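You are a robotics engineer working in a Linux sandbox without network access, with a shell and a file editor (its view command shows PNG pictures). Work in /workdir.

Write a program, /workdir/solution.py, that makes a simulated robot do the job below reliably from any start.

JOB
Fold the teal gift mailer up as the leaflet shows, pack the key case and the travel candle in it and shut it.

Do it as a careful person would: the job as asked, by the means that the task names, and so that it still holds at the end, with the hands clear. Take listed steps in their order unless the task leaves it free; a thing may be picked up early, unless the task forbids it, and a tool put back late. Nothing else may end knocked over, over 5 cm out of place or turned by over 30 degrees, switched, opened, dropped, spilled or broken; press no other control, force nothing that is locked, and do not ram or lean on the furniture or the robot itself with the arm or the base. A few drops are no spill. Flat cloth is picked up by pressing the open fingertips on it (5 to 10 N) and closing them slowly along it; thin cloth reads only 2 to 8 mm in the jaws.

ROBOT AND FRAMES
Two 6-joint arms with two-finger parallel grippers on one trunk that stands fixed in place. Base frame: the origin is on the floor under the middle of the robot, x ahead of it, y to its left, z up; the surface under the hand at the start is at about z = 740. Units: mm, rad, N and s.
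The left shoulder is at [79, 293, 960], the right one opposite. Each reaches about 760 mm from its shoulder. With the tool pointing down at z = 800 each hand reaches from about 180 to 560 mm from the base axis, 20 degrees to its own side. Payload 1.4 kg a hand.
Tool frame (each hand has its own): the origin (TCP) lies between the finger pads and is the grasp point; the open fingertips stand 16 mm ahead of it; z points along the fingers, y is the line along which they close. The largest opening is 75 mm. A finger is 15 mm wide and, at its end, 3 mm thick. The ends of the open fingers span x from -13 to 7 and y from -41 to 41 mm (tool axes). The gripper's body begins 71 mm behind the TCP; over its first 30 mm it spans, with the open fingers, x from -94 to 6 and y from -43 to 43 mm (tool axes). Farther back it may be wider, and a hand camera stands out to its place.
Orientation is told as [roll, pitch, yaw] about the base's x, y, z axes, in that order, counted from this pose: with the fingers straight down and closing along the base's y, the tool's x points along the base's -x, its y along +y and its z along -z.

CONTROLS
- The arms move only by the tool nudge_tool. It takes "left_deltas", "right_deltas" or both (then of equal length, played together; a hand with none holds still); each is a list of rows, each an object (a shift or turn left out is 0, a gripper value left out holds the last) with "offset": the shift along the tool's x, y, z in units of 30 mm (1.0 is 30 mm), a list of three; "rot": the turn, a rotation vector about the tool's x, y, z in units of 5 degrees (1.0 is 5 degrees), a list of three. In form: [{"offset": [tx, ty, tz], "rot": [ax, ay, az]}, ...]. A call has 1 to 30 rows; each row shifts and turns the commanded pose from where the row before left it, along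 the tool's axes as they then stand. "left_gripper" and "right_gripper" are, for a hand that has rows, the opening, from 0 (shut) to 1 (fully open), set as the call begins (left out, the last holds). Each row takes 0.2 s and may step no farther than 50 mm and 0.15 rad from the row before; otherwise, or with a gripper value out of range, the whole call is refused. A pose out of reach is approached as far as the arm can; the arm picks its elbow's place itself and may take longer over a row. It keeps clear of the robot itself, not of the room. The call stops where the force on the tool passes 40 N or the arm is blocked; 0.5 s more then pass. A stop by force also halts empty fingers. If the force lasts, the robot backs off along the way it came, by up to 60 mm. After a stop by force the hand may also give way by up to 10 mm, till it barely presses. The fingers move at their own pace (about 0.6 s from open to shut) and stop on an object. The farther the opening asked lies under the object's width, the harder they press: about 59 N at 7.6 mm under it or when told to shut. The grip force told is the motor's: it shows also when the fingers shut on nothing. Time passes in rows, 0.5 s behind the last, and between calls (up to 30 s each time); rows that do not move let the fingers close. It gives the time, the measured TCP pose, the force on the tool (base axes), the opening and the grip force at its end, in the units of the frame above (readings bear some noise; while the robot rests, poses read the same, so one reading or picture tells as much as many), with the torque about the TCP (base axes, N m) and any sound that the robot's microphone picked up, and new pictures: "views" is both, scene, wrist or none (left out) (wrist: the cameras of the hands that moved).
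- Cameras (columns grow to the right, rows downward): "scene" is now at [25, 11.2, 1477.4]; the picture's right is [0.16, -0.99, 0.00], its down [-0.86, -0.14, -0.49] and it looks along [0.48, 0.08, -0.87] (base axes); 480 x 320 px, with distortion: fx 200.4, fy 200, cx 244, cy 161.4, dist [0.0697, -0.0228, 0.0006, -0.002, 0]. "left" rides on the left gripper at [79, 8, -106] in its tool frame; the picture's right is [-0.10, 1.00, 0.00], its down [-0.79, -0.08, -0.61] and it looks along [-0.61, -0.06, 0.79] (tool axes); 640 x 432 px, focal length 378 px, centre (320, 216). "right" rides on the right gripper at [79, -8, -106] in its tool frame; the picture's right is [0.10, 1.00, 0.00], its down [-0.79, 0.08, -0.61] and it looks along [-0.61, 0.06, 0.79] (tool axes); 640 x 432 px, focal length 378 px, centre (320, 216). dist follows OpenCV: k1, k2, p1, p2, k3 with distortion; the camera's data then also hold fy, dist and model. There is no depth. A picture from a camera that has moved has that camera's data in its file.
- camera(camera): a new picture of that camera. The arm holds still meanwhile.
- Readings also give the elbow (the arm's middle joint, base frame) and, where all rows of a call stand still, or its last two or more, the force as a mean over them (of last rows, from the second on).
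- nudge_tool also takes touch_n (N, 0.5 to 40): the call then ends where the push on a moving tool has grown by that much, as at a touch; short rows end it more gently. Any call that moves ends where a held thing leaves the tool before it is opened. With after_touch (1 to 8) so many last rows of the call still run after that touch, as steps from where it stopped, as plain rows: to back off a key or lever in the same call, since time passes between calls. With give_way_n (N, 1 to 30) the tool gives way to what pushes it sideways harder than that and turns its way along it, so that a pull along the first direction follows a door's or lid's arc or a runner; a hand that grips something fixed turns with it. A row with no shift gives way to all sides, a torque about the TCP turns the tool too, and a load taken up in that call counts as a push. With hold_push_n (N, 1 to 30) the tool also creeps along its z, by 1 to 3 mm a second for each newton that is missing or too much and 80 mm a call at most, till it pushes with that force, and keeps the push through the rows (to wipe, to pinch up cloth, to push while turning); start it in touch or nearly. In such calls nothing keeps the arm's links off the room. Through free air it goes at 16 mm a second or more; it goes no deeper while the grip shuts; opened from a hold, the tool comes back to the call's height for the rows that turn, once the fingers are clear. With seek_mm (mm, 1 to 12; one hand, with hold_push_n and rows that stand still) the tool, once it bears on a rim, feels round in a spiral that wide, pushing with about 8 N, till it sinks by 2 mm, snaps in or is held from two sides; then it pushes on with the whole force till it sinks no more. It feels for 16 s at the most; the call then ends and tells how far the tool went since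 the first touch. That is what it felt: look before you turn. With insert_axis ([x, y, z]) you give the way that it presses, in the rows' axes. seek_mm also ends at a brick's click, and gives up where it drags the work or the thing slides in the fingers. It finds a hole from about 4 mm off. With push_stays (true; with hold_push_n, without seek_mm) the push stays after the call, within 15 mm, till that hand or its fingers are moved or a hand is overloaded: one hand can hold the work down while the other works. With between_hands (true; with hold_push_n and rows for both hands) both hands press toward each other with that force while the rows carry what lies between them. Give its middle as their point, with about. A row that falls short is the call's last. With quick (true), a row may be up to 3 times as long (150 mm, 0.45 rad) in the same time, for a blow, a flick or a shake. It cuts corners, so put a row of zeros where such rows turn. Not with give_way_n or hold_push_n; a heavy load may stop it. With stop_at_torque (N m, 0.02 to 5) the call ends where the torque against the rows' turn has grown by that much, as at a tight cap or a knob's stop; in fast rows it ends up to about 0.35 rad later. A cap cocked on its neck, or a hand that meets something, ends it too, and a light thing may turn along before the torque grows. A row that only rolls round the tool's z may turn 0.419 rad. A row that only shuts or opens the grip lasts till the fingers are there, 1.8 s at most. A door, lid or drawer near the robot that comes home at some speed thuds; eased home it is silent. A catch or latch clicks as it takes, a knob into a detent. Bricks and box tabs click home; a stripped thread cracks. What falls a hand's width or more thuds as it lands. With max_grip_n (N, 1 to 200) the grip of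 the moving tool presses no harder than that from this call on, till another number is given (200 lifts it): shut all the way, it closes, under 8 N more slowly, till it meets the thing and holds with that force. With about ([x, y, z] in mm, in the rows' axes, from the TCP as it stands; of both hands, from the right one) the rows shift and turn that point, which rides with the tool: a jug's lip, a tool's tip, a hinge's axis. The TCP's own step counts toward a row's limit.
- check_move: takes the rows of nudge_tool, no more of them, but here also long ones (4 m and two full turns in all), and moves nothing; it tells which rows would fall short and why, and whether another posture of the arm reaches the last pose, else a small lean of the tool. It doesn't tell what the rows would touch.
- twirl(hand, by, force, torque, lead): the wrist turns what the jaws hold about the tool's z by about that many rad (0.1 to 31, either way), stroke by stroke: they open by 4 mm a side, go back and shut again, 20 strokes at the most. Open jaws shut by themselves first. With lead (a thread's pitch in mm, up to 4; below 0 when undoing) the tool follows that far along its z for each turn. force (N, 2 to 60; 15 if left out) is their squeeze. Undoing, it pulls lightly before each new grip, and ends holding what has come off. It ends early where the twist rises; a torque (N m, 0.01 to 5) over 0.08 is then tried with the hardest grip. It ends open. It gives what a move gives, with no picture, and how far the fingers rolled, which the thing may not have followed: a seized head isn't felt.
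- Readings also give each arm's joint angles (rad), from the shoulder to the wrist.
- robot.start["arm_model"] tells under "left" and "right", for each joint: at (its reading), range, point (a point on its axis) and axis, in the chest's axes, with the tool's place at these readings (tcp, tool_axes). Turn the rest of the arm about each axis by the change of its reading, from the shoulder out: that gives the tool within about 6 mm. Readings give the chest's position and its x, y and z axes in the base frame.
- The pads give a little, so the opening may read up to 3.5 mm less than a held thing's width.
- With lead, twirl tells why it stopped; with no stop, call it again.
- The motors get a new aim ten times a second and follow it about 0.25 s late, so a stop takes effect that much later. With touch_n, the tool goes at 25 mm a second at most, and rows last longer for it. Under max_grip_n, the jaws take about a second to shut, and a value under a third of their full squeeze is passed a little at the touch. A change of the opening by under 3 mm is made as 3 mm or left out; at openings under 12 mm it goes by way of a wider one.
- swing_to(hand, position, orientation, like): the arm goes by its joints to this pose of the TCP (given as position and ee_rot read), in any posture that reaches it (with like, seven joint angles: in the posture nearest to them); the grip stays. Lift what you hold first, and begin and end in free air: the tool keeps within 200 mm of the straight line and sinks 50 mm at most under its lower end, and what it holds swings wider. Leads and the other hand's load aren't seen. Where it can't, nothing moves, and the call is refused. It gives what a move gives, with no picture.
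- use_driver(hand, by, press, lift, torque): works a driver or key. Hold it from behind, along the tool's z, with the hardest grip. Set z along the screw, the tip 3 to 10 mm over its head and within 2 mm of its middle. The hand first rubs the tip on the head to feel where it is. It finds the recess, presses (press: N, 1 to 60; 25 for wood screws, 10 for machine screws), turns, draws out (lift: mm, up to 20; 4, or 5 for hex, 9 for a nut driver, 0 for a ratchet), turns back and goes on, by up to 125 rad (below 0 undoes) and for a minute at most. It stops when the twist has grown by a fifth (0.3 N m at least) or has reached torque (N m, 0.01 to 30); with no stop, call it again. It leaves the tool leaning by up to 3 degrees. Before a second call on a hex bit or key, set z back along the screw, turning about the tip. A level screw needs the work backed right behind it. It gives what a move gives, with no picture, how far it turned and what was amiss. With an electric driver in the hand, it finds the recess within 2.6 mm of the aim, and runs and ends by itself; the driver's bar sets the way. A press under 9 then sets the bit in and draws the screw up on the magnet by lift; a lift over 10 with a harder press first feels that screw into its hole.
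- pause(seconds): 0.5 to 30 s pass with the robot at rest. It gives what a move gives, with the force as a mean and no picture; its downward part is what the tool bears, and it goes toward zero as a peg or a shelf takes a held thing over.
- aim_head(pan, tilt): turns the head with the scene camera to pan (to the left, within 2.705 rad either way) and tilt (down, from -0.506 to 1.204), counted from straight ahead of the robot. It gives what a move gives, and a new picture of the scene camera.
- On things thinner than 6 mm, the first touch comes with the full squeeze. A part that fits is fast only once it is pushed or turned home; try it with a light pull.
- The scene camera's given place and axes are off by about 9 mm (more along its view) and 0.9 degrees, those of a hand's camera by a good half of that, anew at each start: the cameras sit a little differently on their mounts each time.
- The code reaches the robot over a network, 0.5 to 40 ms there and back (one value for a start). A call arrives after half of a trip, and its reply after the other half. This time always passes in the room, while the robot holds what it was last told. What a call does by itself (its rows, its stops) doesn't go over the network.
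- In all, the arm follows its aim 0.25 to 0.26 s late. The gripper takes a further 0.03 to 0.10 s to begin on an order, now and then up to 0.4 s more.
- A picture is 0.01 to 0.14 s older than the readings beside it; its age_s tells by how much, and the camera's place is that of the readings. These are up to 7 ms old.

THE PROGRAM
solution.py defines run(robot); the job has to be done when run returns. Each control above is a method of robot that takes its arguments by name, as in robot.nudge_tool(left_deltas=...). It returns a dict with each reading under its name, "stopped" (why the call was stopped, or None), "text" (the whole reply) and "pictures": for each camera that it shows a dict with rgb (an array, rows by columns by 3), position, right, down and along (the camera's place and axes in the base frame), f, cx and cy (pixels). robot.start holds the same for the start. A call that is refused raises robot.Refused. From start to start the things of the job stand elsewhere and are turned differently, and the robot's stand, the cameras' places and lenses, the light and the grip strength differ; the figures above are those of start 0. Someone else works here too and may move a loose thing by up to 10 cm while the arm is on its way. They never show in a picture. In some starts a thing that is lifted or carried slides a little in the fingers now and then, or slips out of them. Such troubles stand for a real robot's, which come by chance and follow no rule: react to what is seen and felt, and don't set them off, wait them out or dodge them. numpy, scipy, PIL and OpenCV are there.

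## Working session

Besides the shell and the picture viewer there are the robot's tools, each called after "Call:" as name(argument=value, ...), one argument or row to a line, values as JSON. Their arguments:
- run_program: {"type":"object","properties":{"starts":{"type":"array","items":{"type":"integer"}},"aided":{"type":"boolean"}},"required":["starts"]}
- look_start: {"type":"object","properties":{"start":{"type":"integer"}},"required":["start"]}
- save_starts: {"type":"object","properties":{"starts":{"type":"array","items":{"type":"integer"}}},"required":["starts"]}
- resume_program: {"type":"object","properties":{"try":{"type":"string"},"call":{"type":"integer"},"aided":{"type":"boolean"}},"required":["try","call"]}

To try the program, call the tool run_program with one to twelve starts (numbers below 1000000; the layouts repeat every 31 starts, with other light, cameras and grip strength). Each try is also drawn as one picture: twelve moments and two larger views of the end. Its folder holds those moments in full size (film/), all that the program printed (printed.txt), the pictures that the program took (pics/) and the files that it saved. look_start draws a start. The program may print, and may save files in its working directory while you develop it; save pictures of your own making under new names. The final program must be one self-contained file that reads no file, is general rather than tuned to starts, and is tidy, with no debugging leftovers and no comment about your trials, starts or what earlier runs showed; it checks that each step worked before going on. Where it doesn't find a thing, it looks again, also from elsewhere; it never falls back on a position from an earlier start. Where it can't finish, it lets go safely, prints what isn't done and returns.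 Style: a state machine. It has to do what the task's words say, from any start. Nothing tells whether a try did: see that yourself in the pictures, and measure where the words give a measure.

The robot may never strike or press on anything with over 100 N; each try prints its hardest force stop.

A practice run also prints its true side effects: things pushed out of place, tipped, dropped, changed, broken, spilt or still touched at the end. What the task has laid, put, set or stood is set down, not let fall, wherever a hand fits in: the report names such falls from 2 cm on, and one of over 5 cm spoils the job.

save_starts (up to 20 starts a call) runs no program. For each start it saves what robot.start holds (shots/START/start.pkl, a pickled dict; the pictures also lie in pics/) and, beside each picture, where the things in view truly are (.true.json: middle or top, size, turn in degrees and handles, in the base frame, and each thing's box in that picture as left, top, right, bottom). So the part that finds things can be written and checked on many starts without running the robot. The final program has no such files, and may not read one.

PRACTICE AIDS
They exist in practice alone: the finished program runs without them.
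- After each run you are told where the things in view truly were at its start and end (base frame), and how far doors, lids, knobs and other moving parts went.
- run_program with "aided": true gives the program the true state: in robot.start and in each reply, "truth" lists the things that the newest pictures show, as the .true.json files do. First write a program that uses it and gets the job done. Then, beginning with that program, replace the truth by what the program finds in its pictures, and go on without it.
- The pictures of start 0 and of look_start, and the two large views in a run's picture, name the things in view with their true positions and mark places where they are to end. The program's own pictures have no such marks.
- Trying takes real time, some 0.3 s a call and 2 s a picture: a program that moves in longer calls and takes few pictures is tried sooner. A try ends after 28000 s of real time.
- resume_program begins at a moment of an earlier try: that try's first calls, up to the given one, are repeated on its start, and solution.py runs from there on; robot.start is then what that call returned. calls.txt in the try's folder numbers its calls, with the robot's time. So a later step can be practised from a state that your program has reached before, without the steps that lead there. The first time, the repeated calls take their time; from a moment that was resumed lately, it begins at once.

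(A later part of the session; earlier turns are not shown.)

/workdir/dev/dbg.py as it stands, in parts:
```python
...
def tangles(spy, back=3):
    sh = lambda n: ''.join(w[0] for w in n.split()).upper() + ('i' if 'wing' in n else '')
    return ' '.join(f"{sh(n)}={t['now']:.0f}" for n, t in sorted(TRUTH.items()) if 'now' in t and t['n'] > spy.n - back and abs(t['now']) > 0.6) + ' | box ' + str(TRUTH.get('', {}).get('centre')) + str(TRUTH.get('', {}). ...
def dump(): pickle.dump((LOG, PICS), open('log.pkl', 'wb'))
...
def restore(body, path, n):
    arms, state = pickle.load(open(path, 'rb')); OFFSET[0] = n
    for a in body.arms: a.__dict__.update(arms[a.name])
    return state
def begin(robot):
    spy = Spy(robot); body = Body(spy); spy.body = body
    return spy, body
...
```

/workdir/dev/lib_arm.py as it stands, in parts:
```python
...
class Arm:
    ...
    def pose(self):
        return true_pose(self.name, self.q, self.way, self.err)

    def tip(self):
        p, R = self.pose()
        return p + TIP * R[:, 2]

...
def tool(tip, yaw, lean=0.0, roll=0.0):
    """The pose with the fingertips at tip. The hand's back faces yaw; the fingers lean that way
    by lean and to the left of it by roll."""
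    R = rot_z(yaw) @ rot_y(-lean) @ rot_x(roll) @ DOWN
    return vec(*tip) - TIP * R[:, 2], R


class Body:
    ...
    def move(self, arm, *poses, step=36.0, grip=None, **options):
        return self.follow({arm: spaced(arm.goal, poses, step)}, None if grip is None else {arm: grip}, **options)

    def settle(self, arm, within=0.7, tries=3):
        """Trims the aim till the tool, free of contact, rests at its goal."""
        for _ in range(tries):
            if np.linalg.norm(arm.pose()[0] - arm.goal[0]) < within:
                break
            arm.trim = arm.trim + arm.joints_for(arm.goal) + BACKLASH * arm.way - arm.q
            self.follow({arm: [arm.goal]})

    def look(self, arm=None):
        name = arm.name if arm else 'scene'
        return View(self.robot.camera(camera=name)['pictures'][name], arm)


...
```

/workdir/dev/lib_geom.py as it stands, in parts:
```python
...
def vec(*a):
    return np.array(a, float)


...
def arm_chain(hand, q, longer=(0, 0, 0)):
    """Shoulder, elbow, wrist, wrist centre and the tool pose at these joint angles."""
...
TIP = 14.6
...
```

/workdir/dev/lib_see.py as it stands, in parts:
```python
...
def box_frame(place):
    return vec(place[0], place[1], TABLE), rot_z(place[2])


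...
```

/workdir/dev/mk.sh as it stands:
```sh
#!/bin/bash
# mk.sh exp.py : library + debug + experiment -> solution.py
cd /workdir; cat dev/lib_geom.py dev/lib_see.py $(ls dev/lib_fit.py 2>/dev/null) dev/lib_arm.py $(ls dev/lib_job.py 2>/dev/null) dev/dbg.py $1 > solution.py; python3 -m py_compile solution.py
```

```bash
cd /workdir
cat > dev/e2.py <<'E'
def run(robot):
    spy, b = begin(robot)
    try:
        place = restore(b, '/workdir/runs/009_start3/ck_cal.pkl', 30)
        L, R = b.left, b.right
        o, A = box_frame(place); W = lambda x, y, z: o + A @ vec(x, y, z); Y = place[2] + 90
        loc = lambda a: A.T @ (a.tip() - o)
        b.move(L, tool(W(-65, 25, 40), Y, 0, -20), grip=0); b.move(L, tool(W(-65, 25, 8), Y, 0, -20), step=10); b.settle(L)
        b.move(L, tool(W(-65, 25, -20), Y, 0, -20), step=5); print('hold', loc(L), L.force)
        P = lambda y, z, roll=-30: tool(W(45, y, z), Y + 90, 0, roll)
        b.move(R, P(-118, 40), grip=0); b.move(R, P(-118, 8), step=10); b.settle(R)
        b.move(R, P(-118, -3), step=3); print('down', loc(R), R.force)
        def arc(r, t): return P(-51.5 - r * np.cos(np.radians(t)), 1.3 + r * np.sin(np.radians(t)))
        def rep(n):
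            b.look(R); print(n, loc(R), A.T @ R.force, tangles(spy, 1))
        b.move(R, P(-100, -2), step=3); rep('pushed')
        for t in (5, 10, 20, 45, 90):
            b.move(R, arc(48, t), step=4); rep(t)
        for t in (90, 110, 130):
            b.move(R, *[arc(48, u) for u in range(70, t + 1, 10)][(2 if t == 90 else 0):], step=8); rep(t)
            b.move(R, *[arc(48, u) for u in range(t - 10, 39, -10)], step=8); rep('back')
            spy.pause(seconds=10); rep('10s')
    finally: dump()
E
dev/mk.sh dev/e2.py
```

```text
(no output)
```

Call:
resume_program(
  try="runs/009_start3",
  call=30,
  aided=true,
)

```text
start 3: the program ran to its end; ended at 115 s after 36 calls; force stops 0; side effects: gift is still touched; picture: runs/010_start3/film.png
truly, at the start (base frame, mm): teal gift mailer middle [376.0, -16.0, 741.0], turned -82.0 degrees; key case middle [475.0, 291.0, 748.0], turned -176.0 degrees; teal gift mailer inside top [380.0, -15.0, 743.0], turned -82.0 degrees; travel candle middle [473.0, -322.0, 749.0], turned -135.0 degrees; teal gift mailer left outer wall middle [359.0, 101.0, 741.0], turned to -0.0 degrees (shut 90.0, open 0.0); teal gift mailer left wall top middle [354.0, 133.0, 741.0], turned to -0.0 degrees (shut 90.0, open 0.0); teal gift mailer left front ear middle [282.0, 79.0, 741.0], turned to -0.0 degrees (shut 90.0, open 0.0); teal gift mailer left inner wall middle [349.0, 165.0, 741.0], turned to -0.0 degrees (shut 90.0, open 0.0); teal gift mailer left back ear middle [439.0, 102.0, 741.0], turned to 0.0 degrees (shut 90.0, open 0.0); teal gift mailer front wall middle [296.0, -28.0, 741.0], turned to 0.0 degrees (shut 90.0, open 0.0); teal gift mailer back wall middle [456.0, -4.0, 741.0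], turned to -0.0 degrees (shut 90.0, open 0.0); teal gift mailer left lid wing middle [520.0, 105.0, 741.0], turned to 0.0 degrees (shut 90.0, open 0.0); teal gift mailer lid middle [535.0, 7.0, 741.0], turned to -0.0 degrees (shut 90.0, open 0.0); teal gift mailer right front ear middle [313.0, -134.0, 741.0], turned to -0.0 degrees (shut 90.0, open 0.0); teal gift mailer right outer wall middle [393.0, -133.0, 741.0], turned to -0.0 degrees (shut 90.0, open 0.0); teal gift mailer right back ear middle [470.0, -111.0, 741.0], turned to 0.0 degrees (shut 90.0, open 0.0)
truly, at the end (base frame, mm): teal gift mailer middle [382.0, -23.0, 741.0], turned -79.0 degrees; key case middle [475.0, 291.0, 748.0], turned -176.0 degrees; teal gift mailer inside top [386.0, -22.0, 743.0], turned -79.0 degrees; travel candle middle [473.0, -322.0, 749.0], turned -135.0 degrees; teal gift mailer left outer wall middle [360.0, 93.0, 742.0], turned to 0.0 degrees (shut 90.0, open 0.0); teal gift mailer front wall middle [302.0, -38.0, 742.0], turned to 0.0 degrees (shut 90.0, open 0.0); teal gift mailer left back ear middle [440.0, 97.0, 742.0], turned to 0.0 degrees (shut 90.0, open 0.0); teal gift mailer right front ear middle [324.0, -144.0, 742.0], turned to 0.0 degrees (shut 90.0, open 0.0); teal gift mailer left wall top middle [353.0, 125.0, 742.0], turned to -0.0 degrees (shut 90.0, open 0.0); teal gift mailer back wall middle [461.0, -8.0, 741.0], turned to 0.0 degrees (shut 90.0, open 0.0); teal gift mailer left front ear middle [283.0, 68.0, 742.0], turned to 0.0 degrees (shut 90.0, open 0.0); teal gift mailer left inner wall middle [347.0, 156.0, 742.0], turned to -0.0 degrees (shut 90.0, open 0.0); teal gift mailer right outer wall middle [404.0, -139.0, 742.0], turned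 to -0.0 degrees (shut 90.0, open 0.0); teal gift mailer left lid wing middle [521.0, 104.0, 742.0], turned to 0.0 degrees (shut 90.0, open 0.0); teal gift mailer lid middle [539.0, 7.0, 741.0], turned to -0.0 degrees (shut 90.0, open 0.0); teal gift mailer right wall top middle [410.0, -171.0, 742.0], turned to 0.0 degrees (shut 90.0, open 0.0)
truly, parts that move: teal gift mailer left outer wall turns from 90 (shut) to 0 (open) degrees: -0 at the start, -0 to -0 on the way, 0 at the end; teal gift mailer left wall top turns from 90 (shut) to 0 (open) degrees: -0 at the start, -0 to -0 on the way, -0 at the end; teal gift mailer left front ear turns from 90 (shut) to 0 (open) degrees: -0 at the start, -0 to -0 on the way, 0 at the end; teal gift mailer left inner wall turns from 90 (shut) to 0 (open) degrees: -0 at the start, -0 to -0 on the way, -0 at the end; teal gift mailer left back ear turns from 90 (shut) to 0 (open) degrees: 0 at the start, 0 to 0 on the way, 0 at the end; teal gift mailer front wall turns from 90 (shut) to 0 (open) degrees: 0 at the start, 0 to 0 on the way, 0 at the end; teal gift mailer back wall turns from 90 (shut) to 0 (open) degrees: -0 at the start, -0 to -0 on the way, 0 at the end; teal gift mailer left lid wing turns from 90 (shut) to 0 (open) degrees: 0 at the start, 0 to 0 on the way, 0 at the end
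hold [-60.9  25.5   2.7] [-2.9  4.  13.2]
STOP None ["right hand out of reach, approached as far as the arm can: row 16 (row 16: the arm would meet the robot's body; short by 12.0 mm and 0.087 rad)"]
STOP None ["right hand out of reach, approached as far as the arm can: row 4 (row 4: the arm would meet the robot's body; short by 6.0 mm and 0.017 rad)"]
STOP None ["right hand out of reach, approached as far as the arm can: row 1 (row 1: the arm would meet the robot's body; short by 7.0 mm and 0.017 rad)"]
down [  50.7 -120.    10.7] [ 0.8 -0.8  2. ]
pushed [  50.8 -111.6    0.3] [ -0.9 -11.7  15.3]  | box [377.0, -20.0, 741.0]-82.0
5 [  52.9 -108.4    1.1] [ 0.1 -1.9 -1.5]  | box [379.0, -21.0, 741.0]-80.0
10 [  49.1 -104.1    4.2] [ 0.3 -1.7 -2.1]  | box [381.0, -22.0, 741.0]-79.0
20 [ 44.3 -98.2  14.5] [-0.6 -0.2 -2.5]  | box [381.0, -22.0, 741.0]-79.0
45 [ 45.4 -86.1  31.7] [-0.3 -0.4 -2.6]  | box [381.0, -22.0, 741.0]-79.0
90 [ 44.7 -52.4  46.6] [ 1.1 -1.9  1.7]  | box [381.0, -22.0, 741.0]-79.0
90 [ 44.7 -52.4  46.6] [ 1.2 -2.3  1.8]  | box [381.0, -22.0, 741.0]-79.0
back [ 46.9 -90.4  28.9] [-0.3  1.3  1.8]  | box [381.0, -22.0, 741.0]-79.0
10s [ 46.9 -90.4  28.9] [-0.3  1.3  1.8]  | box [382.0, -22.0, 741.0]-79.0
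110 [ 45.1 -37.   43.1] [ 1.6 -2.7  1.2]  | box [382.0, -23.0, 741.0]-79.0
back [ 48.3 -90.7  27.2] [-0.6  0.9  1.6]  | box [382.0, -23.0, 741.0]-79.0
10s [ 48.3 -90.7  27.2] [-0.6  0.9  1.6]  | box [382.0, -23.0, 741.0]-79.0
130 [ 45.2 -22.2  35.2] [ 1.7 -1.7  0.7]  | box [382.0, -23.0, 741.0]-79.0
back [ 47.5 -90.9  28.2] [ 0.9 -0.3  1.7]  | box [382.0, -23.0, 741.0]-79.0
10s [ 47.5 -90.9  28.2] [ 0.9 -0.3  1.7]  | box [382.0, -23.0, 741.0]-79.0
```

```bash
cd /workdir; python3 dev/show.py last 0,1,2,3; cat > /tmp/q.py <<'E'
import pickle
exec(open('dev/lib_geom.py').read())
np.set_printoptions(precision=0,suppress=True,linewidth=160)
def ray(p,u,v):
    K=np.array([[p['f'],0,p['cx']],[0,p.get('fy',p['f']),p['cy']],[0,0,1]])
    x=cv2.undistortPoints(np.array([[[u,v]]],float),K,np.array(p.get('dist',np.zeros(5)),float))[0,0]
    return p['right']*x[0]+p['down']*x[1]+p['along']
p=pickle.load(open('shots/7/start.pkl','rb'))['pictures']['scene']
for u,v in [(110,226),(380,213),(427,315),(65,319),(245,285)]:
    r=ray(p,u,v);print(u,v,p['position']+r*(895-p['position'][2])/r[2])
L,P=pickle.load(open('runs/010_start3/log.pkl','rb'))
for e in L[4:9]:
    r=e['reply']
    if 'right_position' in r:print(arm_chain('right',np.delete(r['right_joint angles'],2))[2:4],r['right_position'],r['right_ee_rot'])
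E
python3 /tmp/q.py
```

```text
runs/010_start3 15
110 226 [154. 357. 895.]
380 213 [ 153. -396.  895.]
427 315 [ -76. -414.  895.]
65 319 [-43. 399. 895.]
245 285 [ -5.  -5. 895.]
(array([165., -72., 980.]), array([173., -54., 908.])) [254.9, -86.5, 760.9] [-0.489, -0.012, 1.682]
(array([165., -72., 980.]), array([173., -54., 908.])) [254.9, -86.5, 761.0] [-0.489, -0.012, 1.682]
(array([174., -66., 968.]), array([182., -49., 897.])) [264.0, -85.7, 750.3] [-0.478, 0.024, 1.705]
(array([179., -68., 971.]), array([188., -51., 900.])) [267.5, -87.4, 751.5] [-0.464, 0.012, 1.691]
```

View /workdir/v/a.png

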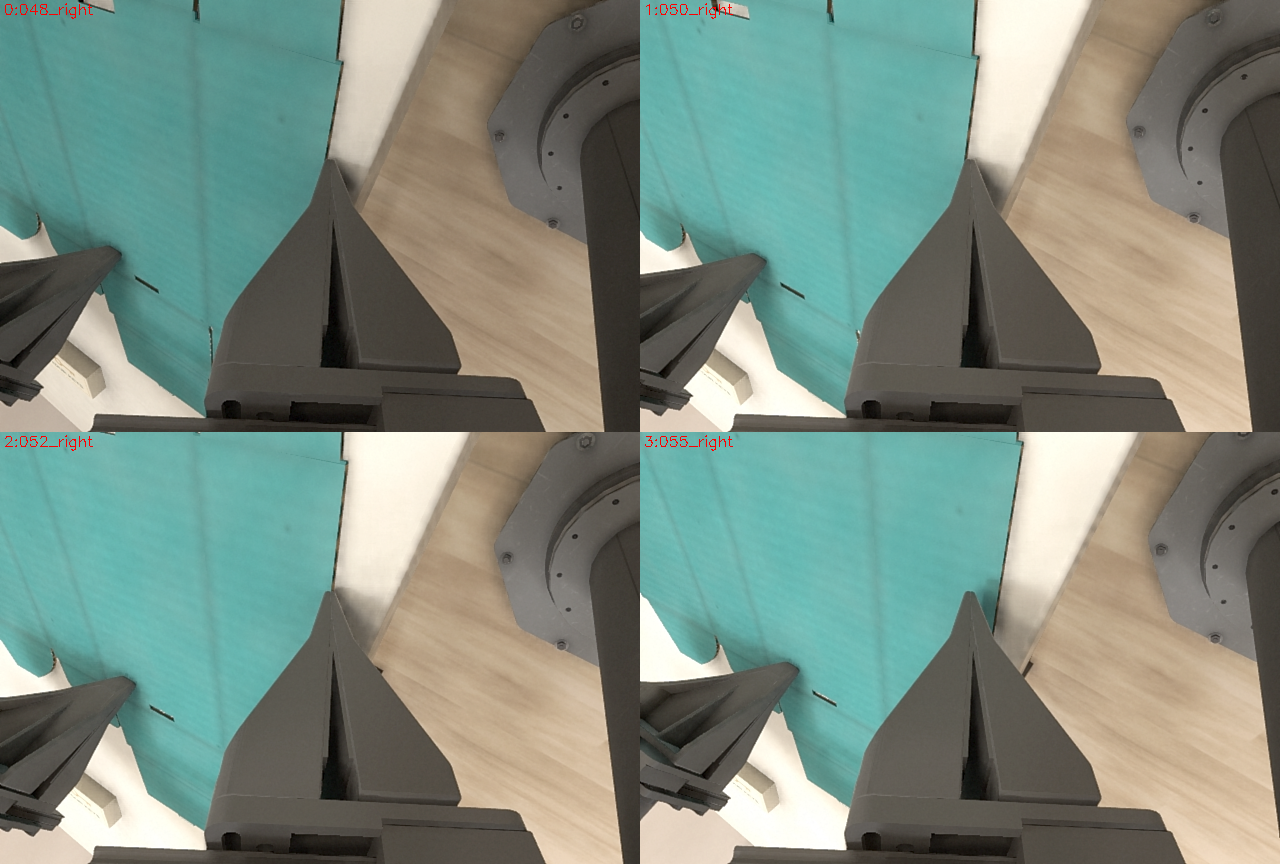

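```bash
cd /workdir; cat > dev/e2.py <<'E'
def run(robot):
    spy, b = begin(robot)
    try:
        place = restore(b, '/workdir/runs/009_start3/ck_cal.pkl', 30)
        L, R = b.left, b.right
        o, A = box_frame(place); W = lambda x, y, z: o + A @ vec(x, y, z); Y = place[2] + 90
        loc = lambda a: A.T @ (a.tip() - o)
        H = lambda z: tool(W(-50, 0, z), Y - 90, 15, 0)
        b.move(L, H(40), grip=75); b.move(L, H(8), step=10); b.settle(L)
        b.move(L, H(-25), step=5); print('hold', loc(L), L.force)
        P = lambda x, z, roll=30: tool(W(x, 22, z), Y, 0, roll)
        b.move(R, P(218, 40), grip=0); b.move(R, P(218, 8), step=10); b.settle(R)
        b.move(R, P(218, -2), step=3); print('down', loc(R), R.force)
        def arc(r, t): return P(88.2 + r * np.cos(np.radians(t)), 1.3 + r * np.sin(np.radians(t)))
        def rep(n):
            b.look(R); print(n, loc(R), A.T @ R.force, tangles(spy, 1))
        b.move(R, P(200, -2), step=3); rep('pushed')
        for t in (2, 4, 7, 12, 25):
            b.move(R, arc(110, t), step=4); rep(t)
    finally: dump()
E
dev/mk.sh dev/e2.py
```

```text
(no output)
```

Call:
resume_program(
  try="runs/009_start3",
  call=30,
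  aided=true,
)

```text
start 3: the program ran to its end; ended at 66 s after 21 calls; force stops 0; side effects: gift is still touched; picture: runs/011_start3/film.png
truly, at the start (base frame, mm): teal gift mailer middle [376.0, -16.0, 741.0], turned -82.0 degrees; key case middle [475.0, 291.0, 748.0], turned -176.0 degrees; teal gift mailer inside top [380.0, -15.0, 743.0], turned -82.0 degrees; travel candle middle [473.0, -322.0, 749.0], turned -135.0 degrees; teal gift mailer left outer wall middle [359.0, 101.0, 741.0], turned to -0.0 degrees (shut 90.0, open 0.0); teal gift mailer left wall top middle [354.0, 133.0, 741.0], turned to -0.0 degrees (shut 90.0, open 0.0); teal gift mailer left front ear middle [282.0, 79.0, 741.0], turned to -0.0 degrees (shut 90.0, open 0.0); teal gift mailer left inner wall middle [349.0, 165.0, 741.0], turned to -0.0 degrees (shut 90.0, open 0.0); teal gift mailer left back ear middle [439.0, 102.0, 741.0], turned to 0.0 degrees (shut 90.0, open 0.0); teal gift mailer front wall middle [296.0, -28.0, 741.0], turned to 0.0 degrees (shut 90.0, open 0.0); teal gift mailer back wall middle [456.0, -4.0, 741.0], turned to -0.0 degrees (shut 90.0, open 0.0); teal gift mailer left lid wing middle [520.0, 105.0, 741.0], turned to 0.0 degrees (shut 90.0, open 0.0); teal gift mailer lid middle [535.0, 7.0, 741.0], turned to -0.0 degrees (shut 90.0, open 0.0); teal gift mailer right front ear middle [313.0, -134.0, 741.0], turned to -0.0 degrees (shut 90.0, open 0.0); teal gift mailer right outer wall middle [393.0, -133.0, 741.0], turned to -0.0 degrees (shut 90.0, open 0.0); teal gift mailer right back ear middle [470.0, -111.0, 741.0], turned to 0.0 degrees (shut 90.0, open 0.0)
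truly, at the end (base frame, mm): teal gift mailer middle [376.0, -16.0, 741.0], turned -82.0 degrees; key case middle [475.0, 291.0, 748.0], turned -176.0 degrees; teal gift mailer inside top [380.0, -15.0, 743.0], turned -82.0 degrees; travel candle middle [473.0, -322.0, 749.0], turned -135.0 degrees; teal gift mailer left outer wall middle [359.0, 101.0, 741.0], turned to 0.0 degrees (shut 90.0, open 0.0); teal gift mailer right inner wall middle [403.0, -197.0, 742.0], turned to 0.0 degrees (shut 90.0, open 0.0); teal gift mailer right wall top middle [398.0, -165.0, 742.0], turned to 0.0 degrees (shut 90.0, open 0.0); teal gift mailer left front ear middle [282.0, 79.0, 742.0], turned to 0.0 degrees (shut 90.0, open 0.0); teal gift mailer left back ear middle [439.0, 102.0, 741.0], turned to 0.0 degrees (shut 90.0, open 0.0); teal gift mailer left wall top middle [354.0, 133.0, 742.0], turned to -0.0 degrees (shut 90.0, open 0.0); teal gift mailer front wall middle [296.0, -28.0, 741.0], turned to 0.0 degrees (shut 90.0, open 0.0); teal gift mailer back wall middle [456.0, -4.0, 742.0], turned to -0.0 degrees (shut 90.0, open 0.0); teal gift mailer right outer wall middle [393.0, -133.0, 741.0], turned to -0.0 degrees (shut 90.0, open 0.0); teal gift mailer right back ear middle [470.0, -111.0, 742.0], turned to -0.0 degrees (shut 90.0, open 0.0); teal gift mailer left inner wall middle [349.0, 165.0, 742.0], turned to -0.0 degrees (shut 90.0, open 0.0); teal gift mailer right front ear middle [313.0, -134.0, 742.0], turned to -0.0 degrees (shut 90.0, open 0.0)
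truly, parts that move: teal gift mailer left outer wall turns from 90 (shut) to 0 (open) degrees: -0 at the start, -0 to -0 on the way, 0 at the end; teal gift mailer left wall top turns from 90 (shut) to 0 (open) degrees: -0 at the start, -0 to -0 on the way, -0 at the end; teal gift mailer left front ear turns from 90 (shut) to 0 (open) degrees: -0 at the start, -0 to -0 on the way, 0 at the end; teal gift mailer left inner wall turns from 90 (shut) to 0 (open) degrees: -0 at the start, -0 to -0 on the way, -0 at the end; teal gift mailer left back ear turns from 90 (shut) to 0 (open) degrees: 0 at the start, 0 to 0 on the way, 0 at the end; teal gift mailer front wall turns from 90 (shut) to 0 (open) degrees: 0 at the start, 0 to 0 on the way, 0 at the end; teal gift mailer back wall turns from 90 (shut) to 0 (open) degrees: -0 at the start, -0 to -0 on the way, -0 at the end; teal gift mailer left lid wing turns from 90 (shut) to 0 (open) degrees: 0 at the start, 0 to 0 on the way, 0 at the end
hold [-49.4   0.3   3.2] [-2.1  4.6 18.6]
down [217.4  24.1   2.1] [ 4.9 -0.1  1.5]
pushed [213.6  24.1   1.6] [5.1 2.  2.4]  | box [376.0, -16.0, 741.0]-82.0
2 [213.1  22.3   3.3] [ 6.5  3.4 -2.1]  | box [376.0, -16.0, 741.0]-82.0
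4 [199.8  21.3   8. ] [ 0.3 -2.2 -0.7]  | box [376.0, -16.0, 741.0]-82.0
7 [198.5  20.3  12.9] [ 1.2  0.2 -2.8]  | box [376.0, -16.0, 741.0]-82.0
12 [196.8  26.3  26.6] [ 1.   2.1 -1.2]  | box [376.0, -16.0, 741.0]-82.0
25 [188.4  26.8  49.8] [-0.2  2.1 -2.5]  | box [376.0, -16.0, 741.0]-82.0
```

```bash
cd /workdir; cat > dev/e2.py <<'E'
def run(robot):
    spy, b = begin(robot)
    try:
        place = restore(b, '/workdir/runs/009_start3/ck_cal.pkl', 30)
        L, R = b.left, b.right
        o, A = box_frame(place); W = lambda x, y, z: o + A @ vec(x, y, z); Y = place[2] + 90
        H = lambda z: tool(W(-50, 0, z), Y - 90, 15, 0)
        b.move(L, H(40), grip=75); b.move(L, H(8), step=10); b.settle(L)
        b.move(L, H(-25), step=5)
        for w, roll in [(0, 8), (75, 15), (75, 30)]:
            off = vec(0, -w / 2 - (2.5 if w else -2.5), TIP)
            def P(x, z):
                Rm = tool((0, 0, 0), Y, 0, roll)[1]; return W(x, 22, z) - Rm @ off, Rm
            def loc():
                p, Rm = R.pose(); return A.T @ (p + Rm @ off - o)
            b.move(R, P(220, 40), grip=w); b.move(R, P(218, 8), step=10); b.settle(R)
            b.move(R, P(218, -6), step=3); print(w, roll, 'down', loc(), R.force)
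            def rep(n, pic=0):
                if pic: b.look(R)
                print(n, loc(), A.T @ R.force, tangles(spy, 1) if pic else '')
            b.move(R, P(197, -6), step=3); rep('pushed', 1)
            for z in (-2, 2, 5, 8, 12, 18):
                b.move(R, P(197, z), step=2); rep(z, z > 4)
            b.move(R, P(225, 18), P(225, 40), step=10); rep('off', 1)
    finally: dump()
E
dev/mk.sh dev/e2.py
```

```text
(no output)
```

Call:
resume_program(
  try="runs/009_start3",
  call=30,
  aided=true,
)

```text
start 3: the program ran to its end; ended at 99 s after 63 calls; force stops 0; side effects: gift is still touched; picture: runs/012_start3/film.png
truly, at the start (base frame, mm): teal gift mailer middle [376.0, -16.0, 741.0], turned -82.0 degrees; key case middle [475.0, 291.0, 748.0], turned -176.0 degrees; teal gift mailer inside top [380.0, -15.0, 743.0], turned -82.0 degrees; travel candle middle [473.0, -322.0, 749.0], turned -135.0 degrees; teal gift mailer left outer wall middle [359.0, 101.0, 741.0], turned to -0.0 degrees (shut 90.0, open 0.0); teal gift mailer left wall top middle [354.0, 133.0, 741.0], turned to -0.0 degrees (shut 90.0, open 0.0); teal gift mailer left front ear middle [282.0, 79.0, 741.0], turned to -0.0 degrees (shut 90.0, open 0.0); teal gift mailer left inner wall middle [349.0, 165.0, 741.0], turned to -0.0 degrees (shut 90.0, open 0.0); teal gift mailer left back ear middle [439.0, 102.0, 741.0], turned to 0.0 degrees (shut 90.0, open 0.0); teal gift mailer front wall middle [296.0, -28.0, 741.0], turned to 0.0 degrees (shut 90.0, open 0.0); teal gift mailer back wall middle [456.0, -4.0, 741.0], turned to -0.0 degrees (shut 90.0, open 0.0); teal gift mailer left lid wing middle [520.0, 105.0, 741.0], turned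 to 0.0 degrees (shut 90.0, open 0.0); teal gift mailer lid middle [535.0, 7.0, 741.0], turned to -0.0 degrees (shut 90.0, open 0.0); teal gift mailer right front ear middle [313.0, -134.0, 741.0], turned to -0.0 degrees (shut 90.0, open 0.0); teal gift mailer right outer wall middle [393.0, -133.0, 741.0], turned to -0.0 degrees (shut 90.0, open 0.0); teal gift mailer right back ear middle [470.0, -111.0, 741.0], turned to 0.0 degrees (shut 90.0, open 0.0)
truly, at the end (base frame, mm): teal gift mailer middle [376.0, -16.0, 741.0], turned -81.0 degrees; key case middle [475.0, 291.0, 748.0], turned -176.0 degrees; teal gift mailer inside top [380.0, -16.0, 743.0], turned -81.0 degrees; travel candle middle [473.0, -322.0, 749.0], turned -135.0 degrees; teal gift mailer left outer wall middle [359.0, 101.0, 742.0], turned to 0.0 degrees (shut 90.0, open 0.0); teal gift mailer right inner wall middle [403.0, -197.0, 742.0], turned to 0.8 degrees (shut 90.0, open 0.0); teal gift mailer right wall top middle [399.0, -165.0, 742.0], turned to 0.6 degrees (shut 90.0, open 0.0); teal gift mailer left front ear middle [282.0, 78.0, 742.0], turned to 0.0 degrees (shut 90.0, open 0.0); teal gift mailer left back ear middle [439.0, 102.0, 742.0], turned to 0.0 degrees (shut 90.0, open 0.0); teal gift mailer left wall top middle [354.0, 133.0, 742.0], turned to -0.0 degrees (shut 90.0, open 0.0); teal gift mailer front wall middle [296.0, -28.0, 742.0], turned to 0.0 degrees (shut 90.0, open 0.0); teal gift mailer back wall middle [456.0, -4.0, 742.0], turned to -0.0 degrees (shut 90.0, open 0.0); teal gift mailer right outer wall middle [394.0, -133.0, 742.0], turned to 0.0 degrees (shut 90.0, open 0.0); teal gift mailer right back ear middle [471.0, -111.0, 742.0], turned to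 -0.0 degrees (shut 90.0, open 0.0); teal gift mailer left inner wall middle [349.0, 165.0, 742.0], turned to -0.0 degrees (shut 90.0, open 0.0); teal gift mailer right front ear middle [313.0, -134.0, 742.0], turned to 0.0 degrees (shut 90.0, open 0.0)
truly, parts that move: teal gift mailer left outer wall turns from 90 (shut) to 0 (open) degrees: -0 at the start, -0 to -0 on the way, 0 at the end; teal gift mailer left wall top turns from 90 (shut) to 0 (open) degrees: -0 at the start, -0 to -0 on the way, -0 at the end; teal gift mailer left front ear turns from 90 (shut) to 0 (open) degrees: -0 at the start, -0 to -0 on the way, 0 at the end; teal gift mailer left inner wall turns from 90 (shut) to 0 (open) degrees: -0 at the start, -0 to -0 on the way, -0 at the end; teal gift mailer left back ear turns from 90 (shut) to 0 (open) degrees: 0 at the start, 0 to 0 on the way, 0 at the end; teal gift mailer front wall turns from 90 (shut) to 0 (open) degrees: 0 at the start, 0 to 0 on the way, 0 at the end; teal gift mailer back wall turns from 90 (shut) to 0 (open) degrees: -0 at the start, -0 to -0 on the way, -0 at the end; teal gift mailer left lid wing turns from 90 (shut) to 0 (open) degrees: 0 at the start, 0 to 0 on the way, 0 at the end
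0 8 down [217.   20.3   1.3] [-3.6  0.1  5.2]
pushed [215.5  20.3   0.9] [ 3.5 -3.   6.3]  | box [376.0, -16.0, 741.0]-82.0
-2 [210.9  20.8   1.5] [4.  1.2 0.1] 
2 [211.   20.3   2. ] [ 4.1 -1.8 -1.1] 
5 [211.   20.7   2.2] [ 3.2  0.2 -2. ]  | box [376.0, -16.0, 741.0]-82.0
8 [210.7  21.2   5.6] [ 3.5  4.1 -2.6] ROW=1 RWT=1 | box [376.0, -16.0, 741.0]-82.0
12 [210.7  21.2   8.9] [ 1.9  0.7 -2.6] RIW=1 ROW=2 RWT=1 | box [376.0, -16.0, 741.0]-82.0
18 [202.7  23.9  17.1] [ 0.1 -0.5 -3.1] RIW=1 RWT=1 | box [376.0, -16.0, 741.0]-82.0
off [227.   24.8  38.7] [-0.  -0.9 -2. ] RIW=1 RWT=1 | box [376.0, -16.0, 741.0]-82.0
75 15 down [217.9  20.1   0.8] [-3.9 -1.2  3.3]
pushed [213.1  20.    0.6] [ 4.6 -1.8  3.5] RIW=1 RWT=1 | box [376.0, -16.0, 741.0]-82.0
-2 [213.   20.3   1. ] [ 2.3 -3.5 -0.4] 
2 [212.9  20.3   2.3] [ 4.  -0.9 -1.3] 
5 [213.   20.4   4.9] [ 3.1 -0.4 -2.4] RIW=1 ROW=2 RWT=1 | box [376.0, -16.0, 741.0]-82.0
8 [212.8  20.5   7.8] [ 4.1 -0.6 -2.3] RIW=1 ROW=3 RWT=2 | box [376.0, -16.0, 741.0]-82.0
12 [212.5  20.3  11.5] [ 2.5 -1.6 -1.9] RIW=2 ROW=4 RWT=2 | box [376.0, -16.0, 741.0]-82.0
18 [211.7  20.3  17.3] [ 3.5 -1.1 -2.1] RIW=3 ROW=6 RWT=4 | box [376.0, -16.0, 741.0]-82.0
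off [227.6  24.8  41.3] [-0.6  1.4 -1.7] RIW=1 RWT=1 | box [376.0, -16.0, 741.0]-82.0
75 30 down [216.9  22.7   0.7] [-1.7 -1.1  3.8]
pushed [213.4  23.7   0.9] [5.1 0.  2.9] RIW=1 RWT=1 | box [376.0, -16.0, 741.0]-82.0
-2 [213.5  23.7   1.1] [5.2 1.4 0.4] 
2 [213.4  23.5   1.3] [ 5.2  0.  -1.2] 
5 [213.6  23.9   1.7] [ 4.8  3.  -3.2] RIW=1 RWT=1 | box [376.0, -16.0, 741.0]-82.0
8 [213.3  23.4   5.2] [ 5.2 -0.2 -2.6] RIW=1 ROW=2 RWT=1 | box [376.0, -16.0, 741.0]-82.0
12 [213.2  23.6   9.7] [ 4.8 -0.3 -2.5] RIW=2 ROW=3 RWT=2 | box [376.0, -16.0, 741.0]-82.0
18 [209.7  25.2  16.8] [ 3.3  4.  -2.9] RIW=4 ROW=6 RWT=4 | box [376.0, -16.0, 741.0]-81.0
off [225.4  26.5  39.5] [-0.2 -1.8 -2.5] RIW=1 | box [376.0, -16.0, 741.0]-81.0
```

```bash
cd /workdir; ls; ls dev; wc -l dev/*.py; cat dev/mk.sh
```

```text
__pycache__
dev
pics
runs
shots
solution.py
start0
v
ba.py
base0.py
cal1.py
cal2.py
core.py
dbg.py
e1.py
e2.py
fing.py
flatfit.py
kin.py
lib_arm.py
lib_geom.py
lib_see.py
mk.sh
show.py
   76 dev/ba.py
   38 dev/base0.py
   33 dev/cal1.py
   33 dev/cal2.py
   63 dev/core.py
   52 dev/dbg.py
   15 dev/e1.py
   25 dev/e2.py
   66 dev/fing.py
   53 dev/flatfit.py
   21 dev/kin.py
  157 dev/lib_arm.py
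  174 dev/lib_geom.py
  173 dev/lib_see.py
   16 dev/show.py
  995 total
#!/bin/bash
# mk.sh exp.py : library + debug + experiment -> solution.py
cd /workdir; cat dev/lib_geom.py dev/lib_see.py $(ls dev/lib_fit.py 2>/dev/null) dev/lib_arm.py $(ls dev/lib_job.py 2>/dev/null) dev/dbg.py $1 > solution.py; python3 -m py_compile solution.py
```

```bash
cd /workdir; cat dev/lib_geom.py
```

```text
import numpy as np
import cv2
from scipy.ndimage import map_coordinates
from scipy.optimize import least_squares
from scipy.spatial.transform import Rotation

# ---------------------------------------------------------------- geometry
# Lengths are in mm and angles in degrees, joint angles of the arms in rad.

TABLE = 740.0
SIDE = {'left': 1, 'right': -1}
DOWN = np.diag([-1.0, 1.0, -1.0])


def vec(*a):
    return np.array(a, float)


def unit(v):
    return v / (np.linalg.norm(v, axis=-1, keepdims=True) + 1e-12)


def turn(v):
    """Rotation matrix of a rotation vector in degrees."""
    return cv2.Rodrigues(np.radians(np.asarray(v, float)))[0]


def turn_of(R):
    return np.degrees(Rotation.from_matrix(R).as_rotvec())


def rot_x(a):
    return turn((a, 0, 0))


def rot_y(a):
    return turn((0, a, 0))


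def rot_z(a):
    return turn((0, 0, a))


def wrap(a, period=360.0):
    return (a + period / 2) % period - period / 2


def blend(a, b, t):
    """The pose that lies the share t of the way from pose a to pose b."""
    return a[0] + (b[0] - a[0]) * t, a[1] @ turn(turn_of(a[1].T @ b[1]) * t)


# ---------------------------------------------------------------- arm kinematics

JOINT_LOW = vec(-2.583, -1.535, 0.45, -1.535, 0.035, -2.059)
JOINT_HIGH = vec(3.019, 2.059, 3.054, 1.535, 3.106, 2.059)


def arm_ik(hand, p, R):
    s = SIDE[hand]
    wrist = p - 44 * R[:, 0] - 166.3 * R[:, 2] - vec(60, 300 * s, 960)
    swing = np.arctan2(wrist[1], wrist[0])
    out = vec(np.cos(swing), np.sin(swing), 0)
    z = R[:, 2]
    lean = np.arcsin(np.clip(z[1] * out[0] - z[0] * out[1], -1, 1))
    pitch = np.arctan2(-z[2], z @ out)
    r, e = wrist @ out - 20 - 74 * np.cos(pitch), wrist[2] + 74 * np.sin(pitch)
    upper, fore, d = 264.0, np.hypot(245, 60), np.hypot(r, e)
    d = min(d, upper + fore - 0.01)
    q2 = np.pi / 2 - np.arctan2(e, r) - np.arccos((upper ** 2 + d ** 2 - fore ** 2) / (2 * upper * d))
    q3 = np.pi - np.arccos((upper ** 2 + fore ** 2 - d ** 2) / (2 * upper * fore)) + np.arctan2(60, 245)
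    x0 = -np.sin(pitch) * out - vec(0, 0, np.cos(pitch))
    roll = np.arctan2(np.cross(x0, R[:, 0]) @ z, x0 @ R[:, 0])
    return vec(-s * swing, q2, q3, pitch - q2 - q3 + np.pi / 2, np.pi / 2 + s * lean, -s * roll)


def arm_chain(hand, q, longer=(0, 0, 0)):
    """Shoulder, elbow, wrist, wrist centre and the tool pose at these joint angles."""
    s, a = SIDE[hand], np.degrees(q)
    R = rot_z(-s * a[0])
    shoulder = vec(60, 300 * s, 960) + 20 * R[:, 0]
    R = R @ rot_y(a[1])
    elbow = shoulder + (264 + longer[0]) * R[:, 2]
    R = R @ rot_y(a[2] - 90)
    wrist = elbow + R @ vec(245 + longer[1], 0, 60)
    R = R @ rot_y(a[3] - 90)
    centre = wrist - (74 + longer[2]) * R[:, 2]
    R = R @ rot_x(s * (a[4] - 90)) @ rot_z(s * a[5]) @ DOWN
    return shoulder, elbow, wrist, centre, (centre + R @ vec(44, 0, 166.3), R)


def reach_margin(hand, p, R):
    q = arm_ik(hand, p, R)
    return float(np.minimum(q - JOINT_LOW, JOINT_HIGH - q).min())


# What separates the read pose from the true one: joint offsets, flex under gravity, link lengths,
# shift and tilt of the arm's foot, shift and turn of the hand. Usual values and their spread:
ERROR_MEAN = np.r_[np.zeros(6), 0.4, -0.5, 1.1, np.zeros(14)]
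ERROR_SPREAD = np.r_[0.7, 0.8, 1.0, 2.0, 1.5, 4.0, 0.4, 0.8, 0.4, 1, 1, 0.5, 5, 4, 3, 0.4, 0.4, 0.8, 0.8, 1.2, 0.5, 0.5, 0.3]
BACKLASH = np.radians([0.13, 0.04, 0.03, 0.07, 0.08, 0.05])


def true_pose(hand, q, way, err):
    """The tool's true pose at the read joint angles q, which were reached going this way."""
    q = q + np.radians(err[:6]) - BACKLASH * way
    fore = q[1] + q[2] - np.pi / 2
    load = np.cumsum([0.25 * np.cos(fore + q[3]), 0.6 * np.cos(fore), 0.9 * np.sin(q[1])])
    q[1:4] += np.radians(err[6:9] * vec(load[2], load[1], 4 * load[0]))
    p, R = arm_chain(hand, q, err[9:12])[-1]
    foot, tilt = vec(60, 300 * SIDE[hand], 960), turn((err[15], err[16], 0))
    return foot + tilt @ (p + R @ err[17:20] - foot) + err[12:15], tilt @ R @ turn(err[20:23])


# ---------------------------------------------------------------- the hand

TIP = 14.6
FINGER_EDGE = np.array([(8.7, 20.2, -48.8), (8.6, 19.1, -46), (8.7, 6.1, -14.9), (6.5, 2.5, TIP),
                        (6.5, 0, TIP), (-6.7, 0, TIP), (-34, 0, -25)])
MOUNT_AXES = {'left': np.array([[-0.0973, -0.7871, -0.6091], [0.9953, -0.0769, -0.0597], [0, -0.612, 0.7909]]),
              'right': np.array([[0.0973, -0.7871, -0.6091], [0.9953, 0.0769, 0.0597], [0, -0.612, 0.7909]])}


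def hand_hulls(width):
    """Convex parts of the hand in its tool frame: two pieces a finger, body, wrist and camera."""
    def layer(x0, x1, thick, z):
        return [(x, y, z) for x in (x0, x1) for y in (0, thick)]

    tip, knee, root = layer(-6.7, 6.5, 2.5, TIP), layer(-30, 8.7, 6.1, -15), layer(-80, 9, 21, -49)
    parts = [(np.array(piece) + (0, width / 2, 0)) * (1, s, 1) for s in (1, -1) for piece in (tip + knee, knee + root)]
    half = max(43.0, width / 2 + 22)
    for xs, ys, zs in (((-94, 9), (-half, half), (-49, -62)), ((-94, 6), (-43, 43), (-62, -101)),
                       ((-76, -12), (-32, 32), (-101, -200)), ((62, 100), (-24, 24), (-98, -135))):
        parts.append(np.array([(x, y, z) for x in xs for y in ys for z in zs], float))
    return parts


# ---------------------------------------------------------------- the mailer
# Its frame: origin on the table under the middle of the floor, x to its right wall, y to its lid.

CARD = 2.6


def mirrored(half):
    return half + [(-x, y) for x, y in half[::-1] if x]


def make_panels():
    """name: (parent, a point of the crease, its axis, outline). The outlines lie in the flat blank."""
    notch = [(10.5 * np.sin(a), -110 + 10.5 * np.cos(a)) for a in np.radians([0, 30, 60, 90])]
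    corner = [(49.9 + 22 * np.cos(a), 240.4 + 22 * np.sin(a)) for a in np.radians([0, 22, 45, 68, 90])]
    panels = {
        'floor': (None, (0, 0), (1, 0), mirrored([(88.2, -51.5), (88.2, 51.5)])),
        'front': ('floor', (0, -51.5), (-1, 0), mirrored(notch + [(85, -110), (85, -51.5)])),
        'back': ('floor', (0, 51.5), (1, 0), mirrored([(85, 51.5), (85, 110.4)])),
        'lid': ('back', (0, 110.4), (1, 0), mirrored([(76.9, 110.4), (76.9, 210.3)])),
        'tuck': ('lid', (0, 210.3), (1, 0), mirrored([(71.9, 210.3)] + corner))}
    ear = [(85, 54.8), (128.5, 54.8), (131.8, 58), (131.8, 92.3), (107, 106.6), (85, 108.1)]
    wing = [(76.9, 113), (84, 113.8), (92, 117.2), (104, 126), (114, 137), (126.3, 155), (126.3, 185.7), (76.9, 203.3)]
    for s in (1, -1):
        for name, parent, x, outline in (
                ('outer', 'floor', 88.2, [(88.2, -52.6), (147.4, -52.6), (147.4, 52.6), (88.2, 52.6)]),
                ('top', ('outer', s), 147.4, [(147.4, -48.6), (154.1, -48.3), (154.1, 48.3), (147.4, 48.6)]),
                ('inner', ('top', s), 154.1, [(154.1, -48.3), (210.4, -45.5), (210.4, 45.5), (154.1, 48.3)]),
                ('front ear', 'front', 85, [(x, -y) for x, y in ear[::-1]]),
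                ('back ear', 'back', 85, ear),
                ('wing', 'lid', 76.9, wing)):
            panels[name, s] = (parent, (s * x, 0), (0, -s), [(s * a, b) for a, b in outline[::s]])
    return {n: (parent, vec(*at, CARD / 2), vec(*axis, 0), np.array(outline, float))
            for n, (parent, at, axis, outline) in panels.items()}


PANELS = make_panels()
CREASES = list(PANELS)[1:]
```

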